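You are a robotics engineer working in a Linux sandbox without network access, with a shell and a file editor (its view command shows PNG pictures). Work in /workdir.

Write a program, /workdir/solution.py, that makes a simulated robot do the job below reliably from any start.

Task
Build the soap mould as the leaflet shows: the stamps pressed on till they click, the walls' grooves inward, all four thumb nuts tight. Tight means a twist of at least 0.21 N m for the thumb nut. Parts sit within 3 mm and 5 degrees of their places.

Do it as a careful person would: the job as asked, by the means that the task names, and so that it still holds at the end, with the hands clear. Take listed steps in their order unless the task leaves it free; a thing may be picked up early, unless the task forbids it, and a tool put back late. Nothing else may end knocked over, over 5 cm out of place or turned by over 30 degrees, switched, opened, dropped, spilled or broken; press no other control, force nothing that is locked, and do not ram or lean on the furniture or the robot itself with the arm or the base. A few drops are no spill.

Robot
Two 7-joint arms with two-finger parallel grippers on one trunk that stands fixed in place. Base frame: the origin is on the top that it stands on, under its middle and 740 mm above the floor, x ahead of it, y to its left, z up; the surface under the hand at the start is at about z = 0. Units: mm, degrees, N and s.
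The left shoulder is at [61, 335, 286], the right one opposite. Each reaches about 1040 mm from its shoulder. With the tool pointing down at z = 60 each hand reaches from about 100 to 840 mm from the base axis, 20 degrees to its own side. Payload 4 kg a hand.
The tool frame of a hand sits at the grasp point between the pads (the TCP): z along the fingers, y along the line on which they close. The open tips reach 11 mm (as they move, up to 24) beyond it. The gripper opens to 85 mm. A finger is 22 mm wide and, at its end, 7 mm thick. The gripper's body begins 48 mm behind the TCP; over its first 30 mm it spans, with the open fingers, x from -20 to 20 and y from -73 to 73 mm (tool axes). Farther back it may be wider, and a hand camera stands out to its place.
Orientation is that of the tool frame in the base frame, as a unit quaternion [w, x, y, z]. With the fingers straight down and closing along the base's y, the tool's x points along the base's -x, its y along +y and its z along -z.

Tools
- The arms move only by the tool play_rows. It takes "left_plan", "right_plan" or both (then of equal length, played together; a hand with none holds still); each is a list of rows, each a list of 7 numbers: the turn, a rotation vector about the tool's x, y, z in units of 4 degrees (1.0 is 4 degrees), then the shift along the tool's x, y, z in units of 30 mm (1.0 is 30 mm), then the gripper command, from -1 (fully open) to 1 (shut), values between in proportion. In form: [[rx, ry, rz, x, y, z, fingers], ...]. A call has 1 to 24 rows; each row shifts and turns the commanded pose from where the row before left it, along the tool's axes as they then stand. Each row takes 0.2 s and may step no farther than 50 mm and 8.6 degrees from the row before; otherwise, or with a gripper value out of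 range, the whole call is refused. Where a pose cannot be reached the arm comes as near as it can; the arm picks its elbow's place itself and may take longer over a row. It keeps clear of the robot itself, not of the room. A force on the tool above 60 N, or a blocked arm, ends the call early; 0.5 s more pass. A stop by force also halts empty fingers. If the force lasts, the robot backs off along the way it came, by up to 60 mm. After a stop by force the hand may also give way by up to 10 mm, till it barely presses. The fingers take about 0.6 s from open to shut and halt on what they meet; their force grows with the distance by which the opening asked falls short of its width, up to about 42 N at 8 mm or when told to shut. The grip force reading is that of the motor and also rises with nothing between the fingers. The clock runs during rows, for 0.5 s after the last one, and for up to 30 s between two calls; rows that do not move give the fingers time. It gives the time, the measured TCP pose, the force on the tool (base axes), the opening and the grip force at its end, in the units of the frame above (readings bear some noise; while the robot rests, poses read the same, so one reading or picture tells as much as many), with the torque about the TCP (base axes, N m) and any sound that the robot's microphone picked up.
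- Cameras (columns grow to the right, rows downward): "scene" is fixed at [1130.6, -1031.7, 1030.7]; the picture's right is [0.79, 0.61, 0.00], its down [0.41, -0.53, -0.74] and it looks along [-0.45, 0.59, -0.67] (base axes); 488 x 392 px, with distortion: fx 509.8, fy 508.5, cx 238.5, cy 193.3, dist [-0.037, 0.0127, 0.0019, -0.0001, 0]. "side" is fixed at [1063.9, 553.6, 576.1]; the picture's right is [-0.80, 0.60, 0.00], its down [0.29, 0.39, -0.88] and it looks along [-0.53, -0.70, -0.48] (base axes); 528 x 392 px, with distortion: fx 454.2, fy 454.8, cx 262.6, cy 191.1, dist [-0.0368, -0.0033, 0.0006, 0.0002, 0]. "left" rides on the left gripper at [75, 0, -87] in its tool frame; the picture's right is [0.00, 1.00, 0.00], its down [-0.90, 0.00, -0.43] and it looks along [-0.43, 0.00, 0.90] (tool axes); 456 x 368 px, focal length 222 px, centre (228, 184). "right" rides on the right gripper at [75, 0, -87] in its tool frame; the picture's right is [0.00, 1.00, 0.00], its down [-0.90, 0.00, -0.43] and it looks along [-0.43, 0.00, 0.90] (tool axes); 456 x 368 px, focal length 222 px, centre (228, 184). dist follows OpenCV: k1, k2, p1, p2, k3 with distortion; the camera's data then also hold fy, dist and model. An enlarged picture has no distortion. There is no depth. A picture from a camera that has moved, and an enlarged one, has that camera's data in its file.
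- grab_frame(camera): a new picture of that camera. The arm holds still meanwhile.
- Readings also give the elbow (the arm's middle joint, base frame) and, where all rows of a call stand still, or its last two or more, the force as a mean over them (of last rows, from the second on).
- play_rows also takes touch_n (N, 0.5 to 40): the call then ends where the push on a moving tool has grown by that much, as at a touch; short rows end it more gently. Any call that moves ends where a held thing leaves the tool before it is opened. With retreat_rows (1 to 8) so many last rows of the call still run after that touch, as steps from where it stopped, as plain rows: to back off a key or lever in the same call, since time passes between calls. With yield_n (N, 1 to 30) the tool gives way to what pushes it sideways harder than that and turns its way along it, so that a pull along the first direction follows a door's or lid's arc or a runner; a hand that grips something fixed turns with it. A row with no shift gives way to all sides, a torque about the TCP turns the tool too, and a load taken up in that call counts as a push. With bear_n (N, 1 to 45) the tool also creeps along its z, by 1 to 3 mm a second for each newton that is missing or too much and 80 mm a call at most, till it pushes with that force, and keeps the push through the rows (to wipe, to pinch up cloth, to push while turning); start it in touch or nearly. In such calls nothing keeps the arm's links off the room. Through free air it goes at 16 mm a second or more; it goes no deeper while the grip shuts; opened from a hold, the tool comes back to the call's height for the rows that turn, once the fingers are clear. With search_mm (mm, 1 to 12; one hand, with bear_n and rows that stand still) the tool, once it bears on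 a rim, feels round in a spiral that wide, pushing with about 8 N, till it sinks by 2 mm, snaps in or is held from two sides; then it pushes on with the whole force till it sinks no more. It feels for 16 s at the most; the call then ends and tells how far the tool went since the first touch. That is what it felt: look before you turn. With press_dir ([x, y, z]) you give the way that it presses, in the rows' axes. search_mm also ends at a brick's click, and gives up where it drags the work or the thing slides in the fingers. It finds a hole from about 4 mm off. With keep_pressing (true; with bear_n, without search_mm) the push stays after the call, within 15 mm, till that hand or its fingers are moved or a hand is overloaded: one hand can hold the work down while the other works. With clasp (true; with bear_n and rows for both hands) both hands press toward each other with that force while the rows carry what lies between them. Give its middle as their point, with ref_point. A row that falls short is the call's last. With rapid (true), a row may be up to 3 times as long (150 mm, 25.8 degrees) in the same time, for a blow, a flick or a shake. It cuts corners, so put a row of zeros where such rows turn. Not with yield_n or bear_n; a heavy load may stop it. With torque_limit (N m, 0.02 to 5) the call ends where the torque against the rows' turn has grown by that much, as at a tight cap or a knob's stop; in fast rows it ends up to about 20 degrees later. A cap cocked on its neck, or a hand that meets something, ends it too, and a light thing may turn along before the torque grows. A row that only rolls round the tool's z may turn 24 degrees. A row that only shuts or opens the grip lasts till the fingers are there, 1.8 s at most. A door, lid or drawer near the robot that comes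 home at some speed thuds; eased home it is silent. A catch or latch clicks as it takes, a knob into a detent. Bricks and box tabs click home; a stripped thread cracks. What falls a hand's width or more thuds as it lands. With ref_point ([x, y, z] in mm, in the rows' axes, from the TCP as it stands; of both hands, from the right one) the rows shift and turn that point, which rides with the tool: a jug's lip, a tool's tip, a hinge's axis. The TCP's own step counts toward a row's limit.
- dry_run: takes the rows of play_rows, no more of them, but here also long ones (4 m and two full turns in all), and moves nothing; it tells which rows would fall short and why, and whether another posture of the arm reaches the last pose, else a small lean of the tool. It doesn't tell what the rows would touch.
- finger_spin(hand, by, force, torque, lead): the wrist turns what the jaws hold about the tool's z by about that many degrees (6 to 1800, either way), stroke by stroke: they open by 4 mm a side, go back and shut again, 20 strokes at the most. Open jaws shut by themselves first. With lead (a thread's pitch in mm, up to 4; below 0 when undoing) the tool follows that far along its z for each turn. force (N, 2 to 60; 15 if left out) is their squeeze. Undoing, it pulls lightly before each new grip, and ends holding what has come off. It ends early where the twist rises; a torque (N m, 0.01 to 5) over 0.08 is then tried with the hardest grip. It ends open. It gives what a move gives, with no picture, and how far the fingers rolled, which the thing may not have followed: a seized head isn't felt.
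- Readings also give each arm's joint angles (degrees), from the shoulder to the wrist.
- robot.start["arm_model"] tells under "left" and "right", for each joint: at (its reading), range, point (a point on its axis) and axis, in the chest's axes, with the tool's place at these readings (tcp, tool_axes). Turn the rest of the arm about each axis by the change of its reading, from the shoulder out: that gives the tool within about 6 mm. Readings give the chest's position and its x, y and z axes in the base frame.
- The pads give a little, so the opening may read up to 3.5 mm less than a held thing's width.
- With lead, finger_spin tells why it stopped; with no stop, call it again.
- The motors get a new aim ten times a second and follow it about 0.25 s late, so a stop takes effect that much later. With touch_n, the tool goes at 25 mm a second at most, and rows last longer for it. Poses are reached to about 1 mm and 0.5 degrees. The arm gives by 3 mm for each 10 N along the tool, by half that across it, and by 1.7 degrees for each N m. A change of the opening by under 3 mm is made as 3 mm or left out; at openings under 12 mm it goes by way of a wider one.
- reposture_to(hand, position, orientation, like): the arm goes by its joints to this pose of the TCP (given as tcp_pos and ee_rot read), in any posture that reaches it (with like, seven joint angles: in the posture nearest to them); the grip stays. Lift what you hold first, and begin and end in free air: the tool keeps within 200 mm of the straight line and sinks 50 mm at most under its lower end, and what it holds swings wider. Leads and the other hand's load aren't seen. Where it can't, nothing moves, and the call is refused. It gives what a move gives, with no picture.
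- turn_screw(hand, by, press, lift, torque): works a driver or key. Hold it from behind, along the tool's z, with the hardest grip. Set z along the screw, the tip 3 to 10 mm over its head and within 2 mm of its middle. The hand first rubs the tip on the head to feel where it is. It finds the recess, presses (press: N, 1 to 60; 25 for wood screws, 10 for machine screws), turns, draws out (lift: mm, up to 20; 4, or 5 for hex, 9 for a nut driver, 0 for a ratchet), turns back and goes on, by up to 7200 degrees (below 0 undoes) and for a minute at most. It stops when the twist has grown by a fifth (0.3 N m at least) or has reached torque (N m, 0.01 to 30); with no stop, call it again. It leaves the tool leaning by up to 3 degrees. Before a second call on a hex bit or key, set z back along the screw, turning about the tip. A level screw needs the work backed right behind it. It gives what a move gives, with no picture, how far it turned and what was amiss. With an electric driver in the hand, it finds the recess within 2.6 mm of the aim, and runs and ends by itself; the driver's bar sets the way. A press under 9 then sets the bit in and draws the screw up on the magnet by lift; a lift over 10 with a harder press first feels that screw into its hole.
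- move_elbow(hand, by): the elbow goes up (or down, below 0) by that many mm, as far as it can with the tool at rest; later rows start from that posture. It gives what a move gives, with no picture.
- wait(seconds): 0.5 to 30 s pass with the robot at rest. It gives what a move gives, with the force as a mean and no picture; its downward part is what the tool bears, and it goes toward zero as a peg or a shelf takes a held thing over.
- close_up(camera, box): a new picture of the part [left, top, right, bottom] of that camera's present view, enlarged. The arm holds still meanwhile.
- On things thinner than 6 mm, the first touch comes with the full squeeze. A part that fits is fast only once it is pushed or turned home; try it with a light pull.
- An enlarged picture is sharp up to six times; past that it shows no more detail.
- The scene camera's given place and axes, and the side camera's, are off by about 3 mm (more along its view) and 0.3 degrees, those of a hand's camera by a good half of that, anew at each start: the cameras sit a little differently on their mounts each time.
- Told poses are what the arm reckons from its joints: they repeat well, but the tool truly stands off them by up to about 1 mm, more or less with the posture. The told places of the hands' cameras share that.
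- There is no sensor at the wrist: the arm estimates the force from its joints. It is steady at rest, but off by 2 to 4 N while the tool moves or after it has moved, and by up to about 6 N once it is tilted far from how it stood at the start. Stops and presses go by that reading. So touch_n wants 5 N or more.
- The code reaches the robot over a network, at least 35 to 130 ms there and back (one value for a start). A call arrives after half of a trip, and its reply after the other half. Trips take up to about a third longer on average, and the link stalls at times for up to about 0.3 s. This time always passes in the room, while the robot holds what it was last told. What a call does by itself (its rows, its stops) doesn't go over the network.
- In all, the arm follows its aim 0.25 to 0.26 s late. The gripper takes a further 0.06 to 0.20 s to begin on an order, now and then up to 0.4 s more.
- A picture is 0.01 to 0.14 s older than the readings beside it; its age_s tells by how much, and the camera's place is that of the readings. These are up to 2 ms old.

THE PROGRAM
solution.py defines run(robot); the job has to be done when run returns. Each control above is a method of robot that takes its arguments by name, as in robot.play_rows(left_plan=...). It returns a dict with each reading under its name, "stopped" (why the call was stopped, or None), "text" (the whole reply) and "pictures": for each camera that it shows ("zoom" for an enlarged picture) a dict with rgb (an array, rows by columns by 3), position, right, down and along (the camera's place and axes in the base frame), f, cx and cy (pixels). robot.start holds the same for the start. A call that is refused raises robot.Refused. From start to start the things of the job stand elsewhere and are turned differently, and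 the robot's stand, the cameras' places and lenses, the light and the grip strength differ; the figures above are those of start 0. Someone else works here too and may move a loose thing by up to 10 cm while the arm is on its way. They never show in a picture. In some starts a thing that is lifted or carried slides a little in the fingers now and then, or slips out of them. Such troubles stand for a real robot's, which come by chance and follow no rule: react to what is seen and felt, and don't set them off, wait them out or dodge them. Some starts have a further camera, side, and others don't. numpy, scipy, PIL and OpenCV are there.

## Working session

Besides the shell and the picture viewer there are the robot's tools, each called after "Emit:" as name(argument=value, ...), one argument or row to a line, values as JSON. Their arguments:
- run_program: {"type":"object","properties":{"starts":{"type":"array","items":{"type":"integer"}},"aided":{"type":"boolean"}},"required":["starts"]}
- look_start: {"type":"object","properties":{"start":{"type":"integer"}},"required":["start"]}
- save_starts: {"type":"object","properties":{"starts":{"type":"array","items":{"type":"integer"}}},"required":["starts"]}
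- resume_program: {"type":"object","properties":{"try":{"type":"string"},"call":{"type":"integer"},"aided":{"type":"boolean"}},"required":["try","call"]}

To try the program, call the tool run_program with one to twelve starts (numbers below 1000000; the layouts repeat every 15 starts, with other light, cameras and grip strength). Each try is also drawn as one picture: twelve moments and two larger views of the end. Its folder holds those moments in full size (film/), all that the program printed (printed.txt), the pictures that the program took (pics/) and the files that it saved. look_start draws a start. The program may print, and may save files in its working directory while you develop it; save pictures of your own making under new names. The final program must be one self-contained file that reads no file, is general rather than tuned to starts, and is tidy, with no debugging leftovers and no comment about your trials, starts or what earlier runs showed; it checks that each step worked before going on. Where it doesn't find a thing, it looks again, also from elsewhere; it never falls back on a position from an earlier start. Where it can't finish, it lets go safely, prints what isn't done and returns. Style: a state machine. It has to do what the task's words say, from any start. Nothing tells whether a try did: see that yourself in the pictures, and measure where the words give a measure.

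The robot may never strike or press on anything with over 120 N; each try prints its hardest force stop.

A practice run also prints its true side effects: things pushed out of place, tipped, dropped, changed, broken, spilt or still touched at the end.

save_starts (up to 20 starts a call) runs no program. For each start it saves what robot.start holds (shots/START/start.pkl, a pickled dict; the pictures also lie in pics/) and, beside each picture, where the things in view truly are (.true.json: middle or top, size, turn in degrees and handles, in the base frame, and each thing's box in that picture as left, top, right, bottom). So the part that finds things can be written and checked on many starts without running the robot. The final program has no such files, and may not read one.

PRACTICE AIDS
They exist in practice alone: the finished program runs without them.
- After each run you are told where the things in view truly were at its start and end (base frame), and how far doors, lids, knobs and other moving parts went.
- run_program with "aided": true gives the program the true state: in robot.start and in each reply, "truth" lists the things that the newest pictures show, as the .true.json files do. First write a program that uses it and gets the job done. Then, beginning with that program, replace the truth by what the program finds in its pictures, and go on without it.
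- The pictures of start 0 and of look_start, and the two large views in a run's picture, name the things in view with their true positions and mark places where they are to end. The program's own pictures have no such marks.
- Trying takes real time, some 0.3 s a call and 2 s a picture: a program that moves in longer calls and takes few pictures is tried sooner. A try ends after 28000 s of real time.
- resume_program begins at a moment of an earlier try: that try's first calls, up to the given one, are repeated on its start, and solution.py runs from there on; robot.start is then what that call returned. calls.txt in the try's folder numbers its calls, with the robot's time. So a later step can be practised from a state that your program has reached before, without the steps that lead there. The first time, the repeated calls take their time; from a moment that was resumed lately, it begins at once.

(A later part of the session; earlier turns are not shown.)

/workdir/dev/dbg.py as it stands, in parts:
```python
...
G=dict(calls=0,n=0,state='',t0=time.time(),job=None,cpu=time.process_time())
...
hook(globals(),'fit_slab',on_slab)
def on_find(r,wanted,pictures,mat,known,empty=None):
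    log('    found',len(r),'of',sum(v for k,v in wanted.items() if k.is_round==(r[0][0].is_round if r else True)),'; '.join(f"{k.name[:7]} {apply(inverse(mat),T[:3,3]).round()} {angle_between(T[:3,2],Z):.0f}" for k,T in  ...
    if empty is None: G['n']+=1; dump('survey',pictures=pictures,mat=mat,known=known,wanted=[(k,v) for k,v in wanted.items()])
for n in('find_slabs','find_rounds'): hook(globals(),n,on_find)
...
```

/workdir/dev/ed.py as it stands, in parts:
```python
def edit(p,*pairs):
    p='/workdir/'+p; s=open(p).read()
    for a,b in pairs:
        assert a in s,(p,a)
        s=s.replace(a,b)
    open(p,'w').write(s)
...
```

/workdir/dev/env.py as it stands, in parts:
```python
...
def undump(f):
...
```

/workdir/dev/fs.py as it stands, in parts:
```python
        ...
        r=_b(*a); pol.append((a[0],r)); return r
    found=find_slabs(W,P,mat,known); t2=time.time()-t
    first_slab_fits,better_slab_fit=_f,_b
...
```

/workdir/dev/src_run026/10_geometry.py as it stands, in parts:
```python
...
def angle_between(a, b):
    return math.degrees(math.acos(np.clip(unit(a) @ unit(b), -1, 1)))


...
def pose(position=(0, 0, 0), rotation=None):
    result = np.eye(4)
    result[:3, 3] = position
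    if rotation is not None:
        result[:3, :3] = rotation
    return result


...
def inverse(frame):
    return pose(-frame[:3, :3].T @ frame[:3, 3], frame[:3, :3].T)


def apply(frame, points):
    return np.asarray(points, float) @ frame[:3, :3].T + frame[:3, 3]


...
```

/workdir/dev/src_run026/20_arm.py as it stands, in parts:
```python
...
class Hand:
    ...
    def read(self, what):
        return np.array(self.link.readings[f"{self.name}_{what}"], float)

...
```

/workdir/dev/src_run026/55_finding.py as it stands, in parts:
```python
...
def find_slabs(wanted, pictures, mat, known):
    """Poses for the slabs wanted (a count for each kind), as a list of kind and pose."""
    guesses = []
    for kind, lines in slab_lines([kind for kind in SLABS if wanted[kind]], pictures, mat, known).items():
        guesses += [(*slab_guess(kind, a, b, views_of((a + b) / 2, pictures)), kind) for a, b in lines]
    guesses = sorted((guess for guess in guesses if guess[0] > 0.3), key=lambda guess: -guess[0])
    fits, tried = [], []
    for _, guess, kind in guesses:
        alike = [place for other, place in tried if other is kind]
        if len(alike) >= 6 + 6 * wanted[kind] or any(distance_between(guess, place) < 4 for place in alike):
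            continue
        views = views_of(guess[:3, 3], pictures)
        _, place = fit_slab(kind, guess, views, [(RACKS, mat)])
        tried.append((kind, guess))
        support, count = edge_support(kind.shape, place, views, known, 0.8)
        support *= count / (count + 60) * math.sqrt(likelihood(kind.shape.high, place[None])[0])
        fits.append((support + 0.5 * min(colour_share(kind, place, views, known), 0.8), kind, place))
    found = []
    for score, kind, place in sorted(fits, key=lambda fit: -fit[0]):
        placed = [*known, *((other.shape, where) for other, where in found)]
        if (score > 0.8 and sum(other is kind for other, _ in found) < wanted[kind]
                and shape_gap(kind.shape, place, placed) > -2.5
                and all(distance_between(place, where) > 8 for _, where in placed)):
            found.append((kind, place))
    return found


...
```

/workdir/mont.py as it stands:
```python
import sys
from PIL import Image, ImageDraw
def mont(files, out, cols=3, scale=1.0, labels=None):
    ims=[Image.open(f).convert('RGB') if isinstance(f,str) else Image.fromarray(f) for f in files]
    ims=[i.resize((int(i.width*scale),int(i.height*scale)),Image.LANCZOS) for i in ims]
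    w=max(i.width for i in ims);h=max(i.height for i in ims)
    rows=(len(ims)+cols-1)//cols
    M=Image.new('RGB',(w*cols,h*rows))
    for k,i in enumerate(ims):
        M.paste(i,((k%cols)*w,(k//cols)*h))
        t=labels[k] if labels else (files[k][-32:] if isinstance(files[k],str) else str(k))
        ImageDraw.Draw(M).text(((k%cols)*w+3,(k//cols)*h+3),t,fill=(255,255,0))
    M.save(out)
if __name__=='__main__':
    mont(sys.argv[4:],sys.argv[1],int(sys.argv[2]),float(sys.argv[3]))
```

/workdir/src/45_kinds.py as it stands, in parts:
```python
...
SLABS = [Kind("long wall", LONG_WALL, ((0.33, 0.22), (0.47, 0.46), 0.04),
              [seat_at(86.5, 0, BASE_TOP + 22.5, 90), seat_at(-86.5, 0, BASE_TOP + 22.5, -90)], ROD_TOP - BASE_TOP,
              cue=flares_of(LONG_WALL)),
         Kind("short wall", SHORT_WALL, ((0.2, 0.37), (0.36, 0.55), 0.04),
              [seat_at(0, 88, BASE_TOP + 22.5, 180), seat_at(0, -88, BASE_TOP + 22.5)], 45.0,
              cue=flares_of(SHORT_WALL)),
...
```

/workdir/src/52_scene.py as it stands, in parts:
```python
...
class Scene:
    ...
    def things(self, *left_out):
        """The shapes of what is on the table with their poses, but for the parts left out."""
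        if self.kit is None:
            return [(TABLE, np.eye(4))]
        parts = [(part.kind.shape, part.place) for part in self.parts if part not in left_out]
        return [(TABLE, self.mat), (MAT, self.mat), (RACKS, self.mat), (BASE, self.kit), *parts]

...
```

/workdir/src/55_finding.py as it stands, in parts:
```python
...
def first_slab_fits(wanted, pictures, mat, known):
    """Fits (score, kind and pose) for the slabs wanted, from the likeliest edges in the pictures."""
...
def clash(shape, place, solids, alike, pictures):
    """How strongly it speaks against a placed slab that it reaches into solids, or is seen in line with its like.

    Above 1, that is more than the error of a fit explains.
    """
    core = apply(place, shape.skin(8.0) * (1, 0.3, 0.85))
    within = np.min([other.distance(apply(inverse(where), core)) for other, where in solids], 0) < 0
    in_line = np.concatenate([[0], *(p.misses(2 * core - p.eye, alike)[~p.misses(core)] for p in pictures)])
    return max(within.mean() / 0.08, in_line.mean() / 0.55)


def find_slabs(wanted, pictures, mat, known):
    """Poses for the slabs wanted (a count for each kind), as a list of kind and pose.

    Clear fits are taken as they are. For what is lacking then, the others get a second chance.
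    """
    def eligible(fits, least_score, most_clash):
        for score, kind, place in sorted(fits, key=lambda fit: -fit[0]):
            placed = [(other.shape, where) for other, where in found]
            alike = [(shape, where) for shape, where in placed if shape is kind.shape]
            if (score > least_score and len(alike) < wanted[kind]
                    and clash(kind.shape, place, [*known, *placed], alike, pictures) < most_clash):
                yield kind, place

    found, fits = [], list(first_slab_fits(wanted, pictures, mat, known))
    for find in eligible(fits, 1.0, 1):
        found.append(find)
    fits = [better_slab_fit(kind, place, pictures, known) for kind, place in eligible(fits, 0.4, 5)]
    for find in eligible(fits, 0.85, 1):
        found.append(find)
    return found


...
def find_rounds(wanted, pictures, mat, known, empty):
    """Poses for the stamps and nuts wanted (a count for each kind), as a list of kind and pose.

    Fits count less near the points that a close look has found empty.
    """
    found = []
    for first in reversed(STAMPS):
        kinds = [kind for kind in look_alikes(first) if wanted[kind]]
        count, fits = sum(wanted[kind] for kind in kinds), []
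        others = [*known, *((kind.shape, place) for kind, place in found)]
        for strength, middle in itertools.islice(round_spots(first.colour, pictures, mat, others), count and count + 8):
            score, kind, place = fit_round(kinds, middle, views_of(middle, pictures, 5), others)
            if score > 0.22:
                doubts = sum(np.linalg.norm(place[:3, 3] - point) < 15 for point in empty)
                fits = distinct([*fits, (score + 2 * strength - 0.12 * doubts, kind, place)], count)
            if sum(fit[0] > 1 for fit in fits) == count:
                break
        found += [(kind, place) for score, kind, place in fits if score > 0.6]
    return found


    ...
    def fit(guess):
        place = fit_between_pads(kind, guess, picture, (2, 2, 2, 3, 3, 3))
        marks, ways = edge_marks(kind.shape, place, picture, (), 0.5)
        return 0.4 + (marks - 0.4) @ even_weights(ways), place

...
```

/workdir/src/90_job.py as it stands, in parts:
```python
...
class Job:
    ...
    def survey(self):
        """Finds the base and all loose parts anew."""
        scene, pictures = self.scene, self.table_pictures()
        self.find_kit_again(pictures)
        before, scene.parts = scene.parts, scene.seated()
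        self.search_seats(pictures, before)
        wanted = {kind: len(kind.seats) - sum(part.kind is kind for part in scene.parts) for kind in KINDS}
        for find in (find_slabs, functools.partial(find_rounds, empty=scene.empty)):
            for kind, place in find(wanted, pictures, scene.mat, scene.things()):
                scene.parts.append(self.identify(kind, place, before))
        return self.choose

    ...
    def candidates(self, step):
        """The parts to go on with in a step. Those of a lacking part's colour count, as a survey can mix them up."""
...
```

```bash
cd /workdir && grep -m1 "found" runs/024_start61/log.txt | sed -E 's/ +/ /g; s/\.//g' | cut -c1-330; cat /tmp/o1 /tmp/o2 | grep -E "false \['.. (1\.|0\.9)" | cut -c1-100; cat > /tmp/w4.py <<'EOF'
exec(open('/workdir/dev/env.py').read())
d=undump('/workdir/runs/024_start61/p001_survey.pkl'); known=[tuple(x) for x in d['known']]; mat=d['mat']; P=d['pictures']; W={k:v for k,v in d['wanted']}
fits=sorted(first_slab_fits(W,P,mat,known),key=lambda f:-f[0])
for k in SLABS:
    for s,kk,T in [f for f in fits if f[1] is k][:3]: print(k.name,round(s,2),apply(inverse(mat),T[:3,3]).round(1),round(angle_between(T[:3,2],Z)),round(clash(k.shape,T,known,[],P),2))
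EOF
timeout 300 python3 -u /tmp/w4.py
```

```text
 found 9 of 9 short w [ 1 -176 37] 0; long wa [ 86 -339 38] 0; short w [ 12 -289 38] 0; long wa [ 38 -448 12] 90; clamp b [ 3 300 30] 178; cross d [ 2 250 34] 1; cross d [ 2 210 35] 1; long di [ 2 173 36] 10; clamp b [ 3 364 29] 1
024_start73/p001 9/9 t19/20  | false ['ld 0.92 [10,-150,22] 105']
026_start86/p026 9/9 t22/22  | false ['ld 0.91 [12,-150,24] 105']
026_start88/p003 9/9 t22/22  | false ['ld 0.90 [12,-150,23] 105']
026_start88/p085 9/9 t20/20  | false ['ld 0.94 [14,-149,24] 99']
026_start94/p066 9/9 t19/47  | false ['lw 0.94 [-296,-467,32] 57']
024_start72/p001 9/9 t21/22  | false ['sw 0.90 [217,-159,39] 9']
026_start77/p003 9/9 t22/22  | false ['sw 1.04 [222,-220,25] 171']
026_start91/p116 8/8 t18/18  | false ['ld 0.92 [2,-150,23] 100']
026_start92/p073 9/9 t21/21  | false ['ld 0.90 [1,150,21] 111']
026_start94/p003 9/9 t21/21  | false ['sw 0.95 [-305,-511,17] 125']
022_start32/p106 7/7 t16/16  | false ['sw 0.90 [238,-302,22] 91']
long wall 1.22 [  85.8 -338.5   37.5] 0 0.0
long wall 1.22 [  85.8 -338.5   37.5] 0 0.0
long wall 1.2 [  38.1 -448.1   11.9] 90 0.0
short wall 1.18 [   1.2 -176.1   37.4] 0 0.0
short wall 1.15 [  12.  -289.    37.8] 0 0.0
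short wall 1.15 [  12.  -289.    37.8] 0 0.0
long divider 1.06 [  1.7 173.5  35.9] 10 1.99
long divider 0.9 [  1.4 172.   27.3] 2 1.8
long divider 0.83 [  11.6 -149.8   21.5] 107 1.2
cross divider 1.11 [  2.5 249.5  34.4] 1 0.0
cross divider 1.11 [  2.5 249.5  34.4] 1 0.0
cross divider 1.11 [  2.5 249.5  34.4] 1 0.0
clamp bar 1.17 [  2.5 300.2  29.5] 178 0.0
clamp bar 1.06 [  2.7 364.3  29.1] 1 0.0
clamp bar 1.06 [  2.7 364.3  29.1] 1 0.0
```

```bash
cd /workdir && python3 - <<'EOF'
exec(open('dev/ed.py').read())
edit('src/55_finding.py',("within.mean() / 0.08","within.mean() / 0.2"),
('''def find_slabs(wanted, pictures, mat, known):''','''def mistrust(place, empty):
    """What a fit's score loses for lying where close looks have found nothing."""
    return 0.12 * sum(np.linalg.norm(place[:3, 3] - point) < 15 for point in empty)


def find_slabs(wanted, pictures, mat, known, empty):'''),
('''        for score, kind, place in sorted(fits, key=lambda fit: -fit[0]):
            placed = [(other''','''        fits = [(score - mistrust(place, empty), kind, place) for score, kind, place in fits]
        for score, kind, place in sorted(fits, key=lambda fit: -fit[0]):
            placed = [(other'''),
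("eligible(fits, 0.4, 5)","eligible(fits, 0.4, 2)"),
('''as a list of kind and pose.

    Fits count less near the points that a close look has found empty.
    """''','''as a list of kind and pose."""'''),
('''                doubts = sum(np.linalg.norm(place[:3, 3] - point) < 15 for point in empty)
''',''),("- 0.12 * doubts","- mistrust(place, empty)"))
edit('src/90_job.py',("functools.partial(find_rounds, empty=scene.empty)","find_rounds"),("scene.mat, scene.things()):\n                scene.parts.append(self.identify","scene.mat, scene.things(), scene.empty):\n                scene.parts.append(self.identify"))
edit('dev/fs.py',("find_slabs(W,P,mat,known)","find_slabs(W,P,mat,known,[])"))
edit('dev/dbg.py',("def on_find(r,wanted,pictures,mat,known,empty=None):","def on_find(r,wanted,pictures,mat,known,empty=None):\n    G['f']=G.get('f',0)+1"),("if empty is None: G['n']","if G['f']%2: G['n']"))
EOF
awk 'length>120' src/*.py
export OMP_NUM_THREADS=1 OPENBLAS_NUM_THREADS=1
(timeout 500 python3 -u dev/fs.py runs/026_start86/p{104,119,159,195}_survey.pkl runs/024_start61/p001_survey.pkl > /tmp/o1 2>&1 &
timeout 500 python3 -u dev/fs.py runs/026_start86/p{231,243,279}_survey.pkl runs/026_start87/p115_survey.pkl runs/026_start93/p103_survey.pkl > /tmp/o2 2>&1; wait); cat /tmp/o1 /tmp/o2; ./build.sh && python3 dev/unused.py;  echo '{"max_setbacks":12,"dump":1,"no_tighten":1}' > dev/cfg.json; ./build.sh dev/dbg.py; python3 -c "import solution"
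```

```text
026_start86/p104 9/9 t22/39 lw 0.95 [-62,-20,51] 116 | false ['ld 0.88 [1,151,32] 84']
026_start86/p119 9/9 t17/48 lw 0.99 [-64,-21,51] 112; lw 0.92 [43,-9,57] 92 | false ['ld 0.89 [-5,225,41] 136']
026_start86/p159 9/9 t19/19  | false ['ld 0.95 [3,153,20] 85']
026_start86/p195 9/9 t18/18  | false ['ld 0.86 [16,-148,31] 89']
024_start61/p001 9/9 t20/20  | false ['ld 0.84 [12,-150,17] 103']
026_start86/p231 9/9 t19/19  | false ['cd 0.83 [-6,244,77] 16']
026_start86/p243 9/9 t19/30 lw 0.99 [-66,-15,50] 113 | false ['ld 0.82 [3,154,27] 97']
026_start86/p279 9/9 t21/36  | false ['ld 0.87 [-3,232,29] 129']
026_start87/p115 6/6 t16/16  | false ['ld 0.84 [4,153,35] 105']
026_start93/p103 8/8 t20/42 ld 1.00 [2,170,37] 1 | false ['ld 0.82 [-1,232,29] 134']
unused local likeliest_places score
unused local likeliest_places score
no doc: ['pose', 'slab_grasps', 'call', '__init__', '__init__', '__init__', '__init__', '__init__', 'refined', 'eligible', 'go_to_vantage', 'onward_cost', 'surcharge', 'surcharge', '__init__']
long: [('round_spots', 35), ('plan_pick', 36), ('solve', 29), ('hand_over', 30)]
```

Emit:
run_program(
  starts=[86,97,98,99,100,101,102,103,104,105,106,107],
)

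```text
start 86: the program ran to its end; ended at 1761 s after 968 calls; force stops 0; side effects: none; picture: runs/027_start86/film.png
truly, at the start (base frame, mm): soap mould base middle [456.0, -16.0, 60.0], turned 105.0 degrees; long mould wall middle [493.0, -401.0, 37.0], turned 21.0 degrees; short mould wall middle [517.0, -240.0, 37.0], turned -165.0 degrees; long mould wall middle [547.0, -298.0, 37.0], turned -165.0 degrees; short mould wall middle [503.0, -186.0, 37.0], turned -165.0 degrees; long divider middle [415.0, 149.0, 35.0], turned -165.0 degrees; cross divider middle [405.0, 187.0, 35.0], turned -165.0 degrees; clamp bar middle [382.0, 274.0, 30.0], turned -165.0 degrees; cross divider middle [394.0, 226.0, 35.0], turned -165.0 degrees; clamp bar middle [365.0, 336.0, 30.0], turned -165.0 degrees; lavender soap stamp middle [771.0, -348.0, 14.0], turned 130.0 degrees; mint soap stamp middle [723.0, -289.0, 20.0], turned 33.0 degrees; honey soap stamp middle [675.0, 95.0, 6.0], turned -116.0 degrees; honey soap stamp middle [681.0, 41.0, 6.0], turned -92.0 degrees; mint soap stamp middle [671.0, -38.0, 20.0], turned -124.0 degrees; lavender soap stamp middle [623.0, -79.0, 20.0], turned 141.0 degrees
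truly, at the end (base frame, mm): soap mould base middle [458.0, -7.0, 60.0], turned 104.0 degrees; long mould wall middle [541.0, 14.0, 55.0], turned 104.0 degrees; short mould wall middle [478.0, -92.0, 55.0], turned 14.0 degrees; long mould wall middle [374.0, -27.0, 55.0], turned -76.0 degrees; short mould wall middle [436.0, 80.0, 55.0], turned -166.0 degrees; long divider middle [457.0, -6.0, 53.0], turned 104.0 degrees; cross divider middle [451.0, 21.0, 53.0], turned 14.0 degrees; clamp bar middle [482.0, -111.0, 83.0], turned 14.0 degrees; cross divider middle [464.0, -33.0, 53.0], turned 14.0 degrees; clamp bar middle [430.0, 98.0, 83.0], turned -166.0 degrees; lavender soap stamp middle [509.0, -52.0, 38.0], turned 179.0 degrees; mint soap stamp middle [420.0, -16.0, 38.0], turned -94.0 degrees; honey soap stamp middle [433.0, -71.0, 38.0], turned -25.0 degrees; honey soap stamp middle [482.0, 57.0, 38.0], turned -157.0 degrees; mint soap stamp middle [495.0, 2.0, 38.0], turned -10.0 degrees; lavender soap stamp middle [406.0, 38.0, 38.0], turned 81.0 degrees
Setback 174 the mint stamp did not click
Setback 268 the mint stamp does not go in
The mould is built.
home 19 setbacks 2 real 4789

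start 97: the program ran to its end; ended at 1140 s after 696 calls; force stops 0; side effects: none; picture: runs/027_start97/film.png
truly, at the start (base frame, mm): soap mould base middle [448.0, -34.0, 60.0], turned 78.0 degrees; long mould wall middle [393.0, -436.0, 35.0], turned -157.0 degrees; short mould wall middle [402.0, -262.0, 37.0], turned 168.0 degrees; long mould wall middle [404.0, -327.0, 37.0], turned 168.0 degrees; short mould wall middle [414.0, -207.0, 37.0], turned 168.0 degrees; long divider middle [484.0, 132.0, 35.0], turned 168.0 degrees; cross divider middle [492.0, 171.0, 35.0], turned 168.0 degrees; clamp bar middle [510.0, 259.0, 30.0], turned 168.0 degrees; cross divider middle [500.0, 210.0, 35.0], turned 168.0 degrees; clamp bar middle [523.0, 322.0, 30.0], turned 168.0 degrees; lavender soap stamp middle [601.0, -396.0, 15.0], turned -163.0 degrees; mint soap stamp middle [599.0, -185.0, 20.0], turned -43.0 degrees; honey soap stamp middle [602.0, 113.0, 20.0], turned -19.0 degrees; honey soap stamp middle [617.0, -130.0, 20.0], turned -110.0 degrees; mint soap stamp middle [649.0, -215.0, 6.0], turned -103.0 degrees; lavender soap stamp middle [676.0, -39.0, 14.0], turned 43.0 degrees
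truly, at the end (base frame, mm): soap mould base middle [449.0, -33.0, 60.0], turned 78.0 degrees; long mould wall middle [364.0, -15.0, 55.0], turned -102.0 degrees; short mould wall middle [430.0, -119.0, 55.0], turned -12.0 degrees; long mould wall middle [533.0, -51.0, 55.0], turned 78.0 degrees; short mould wall middle [467.0, 53.0, 55.0], turned 168.0 degrees; long divider middle [449.0, -33.0, 53.0], turned -102.0 degrees; cross divider middle [443.0, -60.0, 53.0], turned 168.0 degrees; clamp bar middle [471.0, 72.0, 83.0], turned 168.0 degrees; cross divider middle [454.0, -6.0, 53.0], turned 168.0 degrees; clamp bar middle [427.0, -139.0, 83.0], turned 168.0 degrees; lavender soap stamp middle [422.0, 29.0, 38.0], turned -38.0 degrees; mint soap stamp middle [411.0, -26.0, 38.0], turned 95.0 degrees; honey soap stamp middle [498.0, 13.0, 38.0], turned -36.0 degrees; honey soap stamp middle [399.0, -80.0, 38.0], turned 48.0 degrees; mint soap stamp middle [487.0, -41.0, 38.0], turned -54.0 degrees; lavender soap stamp middle [476.0, -96.0, 38.0], turned 18.0 degrees
The mould is built.
home 19 setbacks 0 real 3295

start 98: the program ran to its end; ended at 1602 s after 914 calls; force stops 0; side effects: none; picture: runs/027_start98/film.png
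truly, at the start (base frame, mm): soap mould base middle [369.0, -7.0, 60.0], turned 135.0 degrees; long mould wall middle [674.0, -291.0, 20.0], turned 65.0 degrees; short mould wall middle [533.0, -170.0, 37.0], turned -135.0 degrees; long mould wall middle [589.0, -205.0, 37.0], turned -135.0 degrees; short mould wall middle [543.0, -110.0, 37.0], turned -135.0 degrees; long divider middle [250.0, 115.0, 35.0], turned -135.0 degrees; cross divider middle [222.0, 143.0, 35.0], turned -135.0 degrees; clamp bar middle [159.0, 207.0, 30.0], turned -135.0 degrees; cross divider middle [194.0, 172.0, 35.0], turned -135.0 degrees; clamp bar middle [114.0, 253.0, 30.0], turned -135.0 degrees; lavender soap stamp middle [730.0, -113.0, 20.0], turned 135.0 degrees; mint soap stamp middle [627.0, 9.0, 20.0], turned -89.0 degrees; honey soap stamp middle [630.0, -86.0, 20.0], turned 53.0 degrees; honey soap stamp middle [282.0, 245.0, 20.0], turned 171.0 degrees; mint soap stamp middle [591.0, 71.0, 20.0], turned -80.0 degrees; lavender soap stamp middle [743.0, -59.0, 13.0], turned -172.0 degrees
truly, at the end (base frame, mm): soap mould base middle [369.0, -6.0, 60.0], turned 135.0 degrees; long mould wall middle [430.0, 55.0, 55.0], turned 134.0 degrees; short mould wall middle [431.0, -69.0, 55.0], turned 45.0 degrees; long mould wall middle [307.0, -66.0, 55.0], turned -46.0 degrees; short mould wall middle [307.0, 57.0, 55.0], turned -136.0 degrees; long divider middle [369.0, -5.0, 53.0], turned -46.0 degrees; cross divider middle [349.0, 15.0, 53.0], turned -135.0 degrees; clamp bar middle [293.0, 71.0, 83.0], turned 45.0 degrees; cross divider middle [388.0, -26.0, 53.0], turned -135.0 degrees; clamp bar middle [446.0, -82.0, 83.0], turned 45.0 degrees; lavender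 soap stamp middle [436.0, -18.0, 38.0], turned 134.0 degrees; mint soap stamp middle [341.0, -33.0, 38.0], turned -1.0 degrees; honey soap stamp middle [381.0, -73.0, 38.0], turned -36.0 degrees; honey soap stamp middle [358.0, 61.0, 38.0], turned -158.0 degrees; mint soap stamp middle [397.0, 21.0, 38.0], turned -19.0 degrees; lavender soap stamp middle [302.0, 7.0, 38.0], turned -61.0 degrees
Setback 168 the mint stamp is not where it was
Setback 230 the mint stamp left the fingers
Setback 570 the long divider left the fingers
The mould is built.
home 19 setbacks 3 real 4264

start 99: the program ran to its end; ended at 1723 s after 972 calls; force stops 0; side effects: none; picture: runs/027_start99/film.png
truly, at the start (base frame, mm): soap mould base middle [413.0, -35.0, 60.0], turned 140.0 degrees; long mould wall middle [700.0, -250.0, 37.0], turned -130.0 degrees; short mould wall middle [594.0, -181.0, 37.0], turned -130.0 degrees; long mould wall middle [609.0, -269.0, 37.0], turned 41.0 degrees; short mould wall middle [807.0, -223.0, 6.0], turned -130.0 degrees; long divider middle [284.0, 75.0, 35.0], turned -130.0 degrees; cross divider middle [253.0, 100.0, 35.0], turned -130.0 degrees; clamp bar middle [183.0, 157.0, 30.0], turned -130.0 degrees; cross divider middle [222.0, 125.0, 35.0], turned -130.0 degrees; clamp bar middle [134.0, 198.0, 30.0], turned -130.0 degrees; lavender soap stamp middle [817.0, -77.0, 14.0], turned 176.0 degrees; mint soap stamp middle [599.0, 50.0, 20.0], turned -122.0 degrees; honey soap stamp middle [563.0, 171.0, 6.0], turned -164.0 degrees; honey soap stamp middle [394.0, 272.0, 15.0], turned -42.0 degrees; mint soap stamp middle [667.0, -91.0, 20.0], turned 123.0 degrees; lavender soap stamp middle [708.0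, -22.0, 20.0], turned -125.0 degrees
truly, at the end (base frame, mm): soap mould base middle [416.0, -36.0, 60.0], turned 140.0 degrees; long mould wall middle [361.0, -103.0, 55.0], turned -40.0 degrees; short mould wall middle [348.0, 20.0, 55.0], turned -130.0 degrees; long mould wall middle [471.0, 30.0, 55.0], turned 140.0 degrees; short mould wall middle [484.0, -92.0, 55.0], turned 50.0 degrees; long divider middle [416.0, -37.0, 53.0], turned -40.0 degrees; cross divider middle [438.0, -54.0, 53.0], turned -130.0 degrees; clamp bar middle [333.0, 32.0, 83.0], turned -130.0 degrees; cross divider middle [394.0, -19.0, 53.0], turned 50.0 degrees; clamp bar middle [500.0, -104.0, 83.0], turned 50.0 degrees; lavender soap stamp middle [348.0, -31.0, 38.0], turned 50.0 degrees; mint soap stamp middle [391.0, -66.0, 38.0], turned -146.0 degrees; honey soap stamp middle [434.0, -102.0, 38.0], turned -163.0 degrees; honey soap stamp middle [397.0, 30.0, 38.0], turned -163.0 degrees; mint soap stamp middle [440.0, -6.0, 38.0], turned 172.0 degrees; lavender soap stamp middle [484.0, -42.0, 38.0], turned -31.0 degrees
Setback 82 the lavender stamp left the fingers
Setback 85 the left hand was stopped on its way
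Setback 585 the long divider is not where it was
Setback 699 the cross divider left the fingers
The mould is built.
home 19 setbacks 4 real 4593

start 100: the program ran to its end; ended at 1387 s after 802 calls; force stops 0; side effects: none; picture: runs/027_start100/film.png
truly, at the start (base frame, mm): soap mould base middle [432.0, -39.0, 60.0], turned 76.0 degrees; long mould wall middle [331.0, -469.0, 11.0], turned 160.0 degrees; short mould wall middle [379.0, -264.0, 37.0], turned 166.0 degrees; long mould wall middle [378.0, -330.0, 37.0], turned 166.0 degrees; short mould wall middle [392.0, -210.0, 37.0], turned 166.0 degrees; long divider middle [475.0, 126.0, 35.0], turned 166.0 degrees; cross divider middle [485.0, 165.0, 35.0], turned 166.0 degrees; clamp bar middle [506.0, 252.0, 30.0], turned 166.0 degrees; cross divider middle [494.0, 204.0, 35.0], turned 166.0 degrees; clamp bar middle [521.0, 314.0, 30.0], turned 166.0 degrees; lavender soap stamp middle [621.0, -225.0, 14.0], turned 91.0 degrees; mint soap stamp middle [603.0, -288.0, 14.0], turned -93.0 degrees; honey soap stamp middle [541.0, -285.0, 20.0], turned 38.0 degrees; honey soap stamp middle [625.0, -73.0, 20.0], turned 33.0 degrees; mint soap stamp middle [586.0, -351.0, 15.0], turned 42.0 degrees; lavender soap stamp middle [582.0, -158.0, 20.0], turned 34.0 degrees
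truly, at the end (base frame, mm): soap mould base middle [434.0, -37.0, 60.0], turned 76.0 degrees; long mould wall middle [518.0, -57.0, 55.0], turned 76.0 degrees; short mould wall middle [413.0, -122.0, 55.0], turned -14.0 degrees; long mould wall middle [351.0, -16.0, 55.0], turned -104.0 degrees; short mould wall middle [455.0, 49.0, 55.0], turned 166.0 degrees; long divider middle [434.0, -37.0, 53.0], turned 76.0 degrees; cross divider middle [440.0, -9.0, 53.0], turned 166.0 degrees; clamp bar middle [460.0, 68.0, 83.0], turned 166.0 degrees; cross divider middle [428.0, -63.0, 53.0], turned 166.0 degrees; clamp bar middle [409.0, -141.0, 83.0], turned 166.0 degrees; lavender soap stamp middle [410.0, 27.0, 38.0], turned -131.0 degrees; mint soap stamp middle [396.0, -27.0, 38.0], turned 46.0 degrees; honey soap stamp middle [485.0, 8.0, 38.0], turned 38.0 degrees; honey soap stamp middle [383.0, -82.0, 38.0], turned 148.0 degrees; mint soap stamp middle [472.0, -46.0, 38.0], turned 167.0 degrees; lavender soap stamp middle [458.0, -101.0, 38.0], turned 73.0 degrees
Setback 336 the long wall is not where it was
The mould is built.
home 19 setbacks 1 real 3705

start 101: the program ran to its end; ended at 1329 s after 789 calls; force stops 0; side effects: none; picture: runs/027_start101/film.png
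truly, at the start (base frame, mm): soap mould base middle [456.0, -16.0, 60.0], turned 105.0 degrees; long mould wall middle [493.0, -401.0, 37.0], turned 21.0 degrees; short mould wall middle [517.0, -240.0, 37.0], turned -165.0 degrees; long mould wall middle [547.0, -298.0, 37.0], turned -165.0 degrees; short mould wall middle [503.0, -186.0, 37.0], turned -165.0 degrees; long divider middle [415.0, 149.0, 35.0], turned -165.0 degrees; cross divider middle [405.0, 187.0, 35.0], turned -165.0 degrees; clamp bar middle [382.0, 274.0, 30.0], turned -165.0 degrees; cross divider middle [394.0, 226.0, 35.0], turned -165.0 degrees; clamp bar middle [365.0, 336.0, 30.0], turned -165.0 degrees; lavender soap stamp middle [771.0, -348.0, 14.0], turned 130.0 degrees; mint soap stamp middle [723.0, -289.0, 20.0], turned 33.0 degrees; honey soap stamp middle [675.0, 95.0, 6.0], turned -116.0 degrees; honey soap stamp middle [681.0, 41.0, 6.0], turned -92.0 degrees; mint soap stamp middle [671.0, -38.0, 20.0], turned -124.0 degrees; lavender soap stamp middle [623.0, -79.0, 20.0], turned 141.0 degrees
truly, at the end (base frame, mm): soap mould base middle [457.0, -17.0, 60.0], turned 105.0 degrees; long mould wall middle [540.0, 5.0, 55.0], turned 105.0 degrees; short mould wall middle [479.0, -103.0, 55.0], turned 15.0 degrees; long mould wall middle [373.0, -39.0, 55.0], turned -75.0 degrees; short mould wall middle [434.0, 68.0, 55.0], turned -165.0 degrees; long divider middle [457.0, -17.0, 53.0], turned 105.0 degrees; cross divider middle [464.0, -45.0, 53.0], turned -165.0 degrees; clamp bar middle [429.0, 87.0, 83.0], turned 15.0 degrees; cross divider middle [451.0, 10.0, 53.0], turned -165.0 degrees; clamp bar middle [484.0, -122.0, 83.0], turned -165.0 degrees; lavender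 soap stamp middle [509.0, -61.0, 38.0], turned 89.0 degrees; mint soap stamp middle [419.0, -27.0, 38.0], turned 115.0 degrees; honey soap stamp middle [433.0, -81.0, 38.0], turned -178.0 degrees; honey soap stamp middle [480.0, 47.0, 38.0], turned -161.0 degrees; mint soap stamp middle [495.0, -7.0, 38.0], turned -88.0 degrees; lavender soap stamp middle [405.0, 27.0, 38.0], turned -102.0 degrees
The mould is built.
home 19 setbacks 0 real 3747

start 102: the program ran to its end; ended at 1337 s after 768 calls; force stops 0; side effects: none; picture: runs/027_start102/film.png
truly, at the start (base frame, mm): soap mould base middle [469.0, -34.0, 60.0], turned 89.0 degrees; long mould wall middle [477.0, -392.0, 37.0], turned 179.0 degrees; short mould wall middle [693.0, -244.0, 23.0], turned -87.0 degrees; long mould wall middle [468.0, -344.0, 37.0], turned -2.0 degrees; short mould wall middle [466.0, -210.0, 37.0], turned 179.0 degrees; long divider middle [475.0, 136.0, 35.0], turned 179.0 degrees; cross divider middle [476.0, 176.0, 35.0], turned 179.0 degrees; clamp bar middle [478.0, 266.0, 30.0], turned 179.0 degrees; cross divider middle [477.0, 216.0, 35.0], turned 179.0 degrees; clamp bar middle [480.0, 330.0, 30.0], turned 179.0 degrees; lavender soap stamp middle [501.0, -434.0, 14.0], turned -111.0 degrees; mint soap stamp middle [532.0, -270.0, 20.0], turned 154.0 degrees; honey soap stamp middle [694.0, -105.0, 14.0], turned 48.0 degrees; honey soap stamp middle [701.0, 142.0, 13.0], turned 101.0 degrees; mint soap stamp middle [640.0, 26.0, 20.0], turned 108.0 degrees; lavender soap stamp middle [657.0, -391.0, 20.0], turned 74.0 degrees
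truly, at the end (base frame, mm): soap mould base middle [470.0, -34.0, 60.0], turned 89.0 degrees; long mould wall middle [384.0, -32.0, 55.0], turned -91.0 degrees; short mould wall middle [472.0, 54.0, 55.0], turned 179.0 degrees; long mould wall middle [556.0, -36.0, 55.0], turned 89.0 degrees; short mould wall middle [468.0, -122.0, 55.0], turned -2.0 degrees; long divider middle [470.0, -34.0, 53.0], turned 89.0 degrees; cross divider middle [469.0, -62.0, 53.0], turned 179.0 degrees; clamp bar middle [472.0, 75.0, 83.0], turned 179.0 degrees; cross divider middle [470.0, -5.0, 53.0], turned -2.0 degrees; clamp bar middle [468.0, -141.0, 83.0], turned 179.0 degrees; lavender soap stamp middle [507.0, -91.0, 38.0], turned -106.0 degrees; mint soap stamp middle [509.0, -35.0, 38.0], turned -166.0 degrees; honey soap stamp middle [510.0, 21.0, 38.0], turned 162.0 degrees; honey soap stamp middle [429.0, -89.0, 38.0], turned 14.0 degrees; mint soap stamp middle [431.0, -33.0, 38.0], turned 88.0 degrees; lavender soap stamp middle [432.0, 23.0, 38.0], turned 78.0 degrees
The mould is built.
home 19 setbacks 0 real 3644

start 103: the program ran to its end; ended at 2074 s after 1064 calls; force stops 0; side effects: none; picture: runs/027_start103/film.png
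truly, at the start (base frame, mm): soap mould base middle [472.0, 55.0, 60.0], turned 84.0 degrees; long mould wall middle [470.0, -389.0, 11.0], turned 173.0 degrees; short mould wall middle [452.0, -176.0, 37.0], turned 174.0 degrees; long mould wall middle [460.0, -241.0, 37.0], turned 174.0 degrees; short mould wall middle [457.0, -121.0, 37.0], turned 174.0 degrees; long divider middle [491.0, 224.0, 35.0], turned 174.0 degrees; cross divider middle [495.0, 263.0, 35.0], turned 174.0 degrees; clamp bar middle [504.0, 353.0, 30.0], turned 174.0 degrees; cross divider middle [499.0, 303.0, 35.0], turned 174.0 degrees; clamp bar middle [510.0, 417.0, 30.0], turned 174.0 degrees; lavender soap stamp middle [680.0, -231.0, 6.0], turned -111.0 degrees; mint soap stamp middle [633.0, -63.0, 20.0], turned -43.0 degrees; honey soap stamp middle [667.0, -337.0, 6.0], turned 110.0 degrees; honey soap stamp middle [744.0, 228.0, 6.0], turned -109.0 degrees; mint soap stamp middle [572.0, -210.0, 20.0], turned 68.0 degrees; lavender soap stamp middle [608.0, -151.0, 20.0], turned -101.0 degrees
truly, at the end (base frame, mm): soap mould base middle [474.0, 56.0, 60.0], turned 84.0 degrees; long mould wall middle [560.0, 48.0, 55.0], turned 84.0 degrees; short mould wall middle [465.0, -31.0, 55.0], turned -6.0 degrees; long mould wall middle [388.0, 65.0, 55.0], turned -96.0 degrees; short mould wall middle [482.0, 144.0, 55.0], turned 174.0 degrees; long divider middle [474.0, 56.0, 53.0], turned 84.0 degrees; cross divider middle [477.0, 84.0, 53.0], turned 174.0 degrees; clamp bar middle [504.0, 353.0, 30.0], turned 174.0 degrees; cross divider middle [492.0, 196.0, 27.0], turned 175.0 degrees; clamp bar middle [510.0, 417.0, 30.0], turned 174.0 degrees; lavender soap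 stamp middle [507.0, -4.0, 38.0], turned -37.0 degrees; mint soap stamp middle [513.0, 52.0, 38.0], turned 75.0 degrees; honey soap stamp middle [518.0, 108.0, 38.0], turned 173.0 degrees; honey soap stamp middle [430.0, 4.0, 38.0], turned 31.0 degrees; mint soap stamp middle [435.0, 60.0, 38.0], turned 42.0 degrees; lavender soap stamp middle [441.0, 116.0, 38.0], turned -36.0 degrees
Setback 347 the long wall left the fingers
Setback 562 the cross divider left the fingers
Setback 604 the cross divider leaves no room for the fingers
Setback 648 the cross divider leaves no room for the fingers
Setback 690 the cross divider leaves no room for the fingers
Setback 766 the cross divider leaves no room for the fingers
Setback 808 the cross divider leaves no room for the fingers
Setback 851 the cross divider leaves no room for the fingers
Setback 893 the cross divider leaves no room for the fingers
Setback 937 the cross divider leaves no room for the fingers
Setback 979 the cross divider leaves no room for the fingers
Setback 1022 the cross divider leaves no room for the fingers
Setback 1064 the cross divider leaves no room for the fingers
home 12 setbacks 13 real 5073

start 104: the program ran to its end; ended at 1523 s after 873 calls; force stops 0; side effects: none; picture: runs/027_start104/film.png
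truly, at the start (base frame, mm): soap mould base middle [407.0, -69.0, 60.0], turned 83.0 degrees; long mould wall middle [360.0, -453.0, 37.0], turned 176.0 degrees; short mould wall middle [380.0, -299.0, 37.0], turned 173.0 degrees; long mould wall middle [387.0, -364.0, 37.0], turned 173.0 degrees; short mould wall middle [387.0, -244.0, 37.0], turned 173.0 degrees; long divider middle [431.0, 99.0, 35.0], turned 173.0 degrees; cross divider middle [436.0, 139.0, 35.0], turned 173.0 degrees; clamp bar middle [447.0, 228.0, 30.0], turned 173.0 degrees; cross divider middle [441.0, 179.0, 35.0], turned 173.0 degrees; clamp bar middle [455.0, 292.0, 30.0], turned 173.0 degrees; lavender soap stamp middle [400.0, -411.0, 20.0], turned -4.0 degrees; mint soap stamp middle [611.0, -309.0, 6.0], turned -124.0 degrees; honey soap stamp middle [611.0, -179.0, 20.0], turned 51.0 degrees; honey soap stamp middle [605.0, -60.0, 20.0], turned 34.0 degrees; mint soap stamp middle [587.0, -428.0, 15.0], turned -164.0 degrees; lavender soap stamp middle [505.0, -307.0, 20.0], turned 55.0 degrees
truly, at the end (base frame, mm): soap mould base middle [409.0, -69.0, 60.0], turned 83.0 degrees; long mould wall middle [495.0, -80.0, 55.0], turned 83.0 degrees; short mould wall middle [397.0, -157.0, 55.0], turned -7.0 degrees; long mould wall middle [322.0, -59.0, 55.0], turned -97.0 degrees; short mould wall middle [419.0, 18.0, 55.0], turned 173.0 degrees; long divider middle [408.0, -69.0, 53.0], turned 83.0 degrees; cross divider middle [404.0, -97.0, 53.0], turned -7.0 degrees; clamp bar middle [395.0, -176.0, 83.0], turned 173.0 degrees; cross divider middle [412.0, -41.0, 53.0], turned 173.0 degrees; clamp bar middle [422.0, 38.0, 83.0], turned 173.0 degrees; lavender soap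 stamp middle [440.0, -129.0, 38.0], turned -21.0 degrees; mint soap stamp middle [370.0, -64.0, 38.0], turned -39.0 degrees; honey soap stamp middle [454.0, -18.0, 38.0], turned 111.0 degrees; honey soap stamp middle [363.0, -120.0, 38.0], turned -84.0 degrees; mint soap stamp middle [447.0, -74.0, 38.0], turned -37.0 degrees; lavender soap stamp middle [377.0, -9.0, 38.0], turned -47.0 degrees
Setback 77 the lavender stamp left the fingers
Setback 128 the lavender stamp left the fingers
Setback 306 the honey stamp is not where it was
The mould is built.
home 19 setbacks 3 real 4116

start 105: the program ran to its end; ended at 1317 s after 775 calls; force stops 0; side effects: none; picture: runs/027_start105/film.png
truly, at the start (base frame, mm): soap mould base middle [432.0, -137.0, 60.0], turned 81.0 degrees; long mould wall middle [335.0, -512.0, 37.0], turned 6.0 degrees; short mould wall middle [399.0, -367.0, 37.0], turned 171.0 degrees; long mould wall middle [349.0, -408.0, 37.0], turned -7.0 degrees; short mould wall middle [408.0, -312.0, 37.0], turned 171.0 degrees; long divider middle [460.0, 30.0, 35.0], turned 171.0 degrees; cross divider middle [466.0, 70.0, 35.0], turned 171.0 degrees; clamp bar middle [479.0, 159.0, 30.0], turned 171.0 degrees; cross divider middle [472.0, 109.0, 35.0], turned 171.0 degrees; clamp bar middle [489.0, 222.0, 30.0], turned 171.0 degrees; lavender soap stamp middle [502.0, -554.0, 13.0], turned 168.0 degrees; mint soap stamp middle [665.0, -99.0, 15.0], turned -166.0 degrees; honey soap stamp middle [641.0, -267.0, 15.0], turned -93.0 degrees; honey soap stamp middle [591.0, 52.0, 20.0], turned 46.0 degrees; mint soap stamp middle [632.0, -333.0, 14.0], turned -111.0 degrees; lavender soap stamp middle [573.0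, -543.0, 20.0], turned 53.0 degrees
truly, at the end (base frame, mm): soap mould base middle [433.0, -137.0, 60.0], turned 81.0 degrees; long mould wall middle [348.0, -124.0, 55.0], turned -98.0 degrees; short mould wall middle [446.0, -50.0, 55.0], turned 171.0 degrees; long mould wall middle [519.0, -150.0, 55.0], turned 81.0 degrees; short mould wall middle [421.0, -224.0, 55.0], turned -9.0 degrees; long divider middle [433.0, -137.0, 53.0], turned -99.0 degrees; cross divider middle [429.0, -164.0, 53.0], turned 171.0 degrees; clamp bar middle [417.0, -244.0, 83.0], turned 171.0 degrees; cross divider middle [438.0, -109.0, 53.0], turned 171.0 degrees; clamp bar middle [449.0, -31.0, 83.0], turned 171.0 degrees; lavender soap stamp middle [463.0, -198.0, 38.0], turned 137.0 degrees; mint soap stamp middle [395.0, -131.0, 38.0], turned -38.0 degrees; honey soap stamp middle [386.0, -187.0, 38.0], turned -83.0 degrees; honey soap stamp middle [480.0, -88.0, 38.0], turned -55.0 degrees; mint soap stamp middle [472.0, -143.0, 38.0], turned -8.0 degrees; lavender soap stamp middle [403.0, -76.0, 38.0], turned 171.0 degrees
The mould is built.
home 19 setbacks 0 real 3674

start 106: the program ran to its end; ended at 1331 s after 795 calls; force stops 0; side effects: none; picture: runs/027_start106/film.png
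truly, at the start (base frame, mm): soap mould base middle [492.0, 32.0, 60.0], turned 100.0 degrees; long mould wall middle [610.0, -402.0, 11.0], turned -171.0 degrees; short mould wall middle [556.0, -250.0, 37.0], turned -172.0 degrees; long mould wall middle [637.0, -286.0, 37.0], turned 12.0 degrees; short mould wall middle [525.0, -141.0, 37.0], turned -170.0 degrees; long divider middle [465.0, 200.0, 35.0], turned -170.0 degrees; cross divider middle [458.0, 239.0, 35.0], turned -170.0 degrees; clamp bar middle [442.0, 328.0, 30.0], turned -170.0 degrees; cross divider middle [451.0, 279.0, 35.0], turned -170.0 degrees; clamp bar middle [431.0, 391.0, 30.0], turned -170.0 degrees; lavender soap stamp middle [649.0, -140.0, 20.0], turned 104.0 degrees; mint soap stamp middle [707.0, -133.0, 20.0], turned 100.0 degrees; honey soap stamp middle [639.0, -2.0, 20.0], turned 100.0 degrees; honey soap stamp middle [715.0, 9.0, 20.0], turned -168.0 degrees; mint soap stamp middle [714.0, -73.0, 20.0], turned -19.0 degrees; lavender soap stamp middle [696.0, -212.0, 20.0], turned 17.0 degrees
truly, at the end (base frame, mm): soap mould base middle [494.0, 33.0, 60.0], turned 100.0 degrees; long mould wall middle [409.0, 18.0, 55.0], turned -80.0 degrees; short mould wall middle [510.0, -54.0, 55.0], turned 10.0 degrees; long mould wall middle [579.0, 48.0, 55.0], turned 100.0 degrees; short mould wall middle [479.0, 120.0, 55.0], turned -170.0 degrees; long divider middle [494.0, 33.0, 53.0], turned -80.0 degrees; cross divider middle [490.0, 61.0, 53.0], turned 10.0 degrees; clamp bar middle [474.0, 140.0, 83.0], turned 10.0 degrees; cross divider middle [499.0, 6.0, 53.0], turned 10.0 degrees; clamp bar middle [514.0, -73.0, 83.0], turned -170.0 degrees; lavender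 soap stamp middle [446.0, 81.0, 38.0], turned -166.0 degrees; mint soap stamp middle [533.0, 40.0, 38.0], turned -121.0 degrees; honey soap stamp middle [523.0, 95.0, 38.0], turned 161.0 degrees; honey soap stamp middle [466.0, -29.0, 38.0], turned 106.0 degrees; mint soap stamp middle [456.0, 26.0, 38.0], turned -92.0 degrees; lavender soap stamp middle [542.0, -15.0, 38.0], turned 108.0 degrees
The mould is built.
home 19 setbacks 0 real 3670

start 107: the program ran to its end; ended at 1501 s after 890 calls; force stops 0; side effects: none; picture: runs/027_start107/film.png
truly, at the start (base frame, mm): soap mould base middle [485.0, 6.0, 60.0], turned 89.0 degrees; long mould wall middle [499.0, -404.0, 33.0], turned -20.0 degrees; short mould wall middle [484.0, -226.0, 37.0], turned 179.0 degrees; long mould wall middle [506.0, -293.0, 37.0], turned -2.0 degrees; short mould wall middle [485.0, -170.0, 37.0], turned 179.0 degrees; long divider middle [489.0, 176.0, 35.0], turned 179.0 degrees; cross divider middle [490.0, 216.0, 35.0], turned 179.0 degrees; clamp bar middle [491.0, 306.0, 30.0], turned 179.0 degrees; cross divider middle [490.0, 256.0, 35.0], turned 179.0 degrees; clamp bar middle [491.0, 370.0, 30.0], turned 179.0 degrees; lavender soap stamp middle [632.0, -120.0, 20.0], turned 56.0 degrees; mint soap stamp middle [689.0, -305.0, 20.0], turned -176.0 degrees; honey soap stamp middle [696.0, -85.0, 20.0], turned 170.0 degrees; honey soap stamp middle [667.0, -1.0, 20.0], turned 89.0 degrees; mint soap stamp middle [677.0, -244.0, 20.0], turned -162.0 degrees; lavender soap stamp middle [614.0, -178.0, 20.0], turned -157.0 degrees
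truly, at the end (base frame, mm): soap mould base middle [488.0, 7.0, 60.0], turned 89.0 degrees; long mould wall middle [402.0, 8.0, 55.0], turned -91.0 degrees; short mould wall middle [489.0, 95.0, 55.0], turned 179.0 degrees; long mould wall middle [575.0, 6.0, 55.0], turned 89.0 degrees; short mould wall middle [488.0, -82.0, 55.0], turned -1.0 degrees; long divider middle [489.0, 7.0, 53.0], turned -90.0 degrees; cross divider middle [489.0, -21.0, 53.0], turned 179.0 degrees; clamp bar middle [489.0, 115.0, 83.0], turned 179.0 degrees; cross divider middle [489.0, 35.0, 53.0], turned 179.0 degrees; clamp bar middle [486.0, -100.0, 83.0], turned 179.0 degrees; lavender soap stamp middle [526.0, -49.0, 38.0], turned 1.0 degrees; mint soap stamp middle [527.0, 7.0, 38.0], turned -74.0 degrees; honey soap stamp middle [527.0, 63.0, 38.0], turned -74.0 degrees; honey soap stamp middle [448.0, -48.0, 38.0], turned -9.0 degrees; mint soap stamp middle [449.0, 8.0, 38.0], turned -136.0 degrees; lavender soap stamp middle [449.0, 64.0, 38.0], turned -83.0 degrees
Setback 189 the mint stamp left the fingers
Setback 647 the clamp bar left the fingers
The mould is built.
home 19 setbacks 2 real 4215
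```

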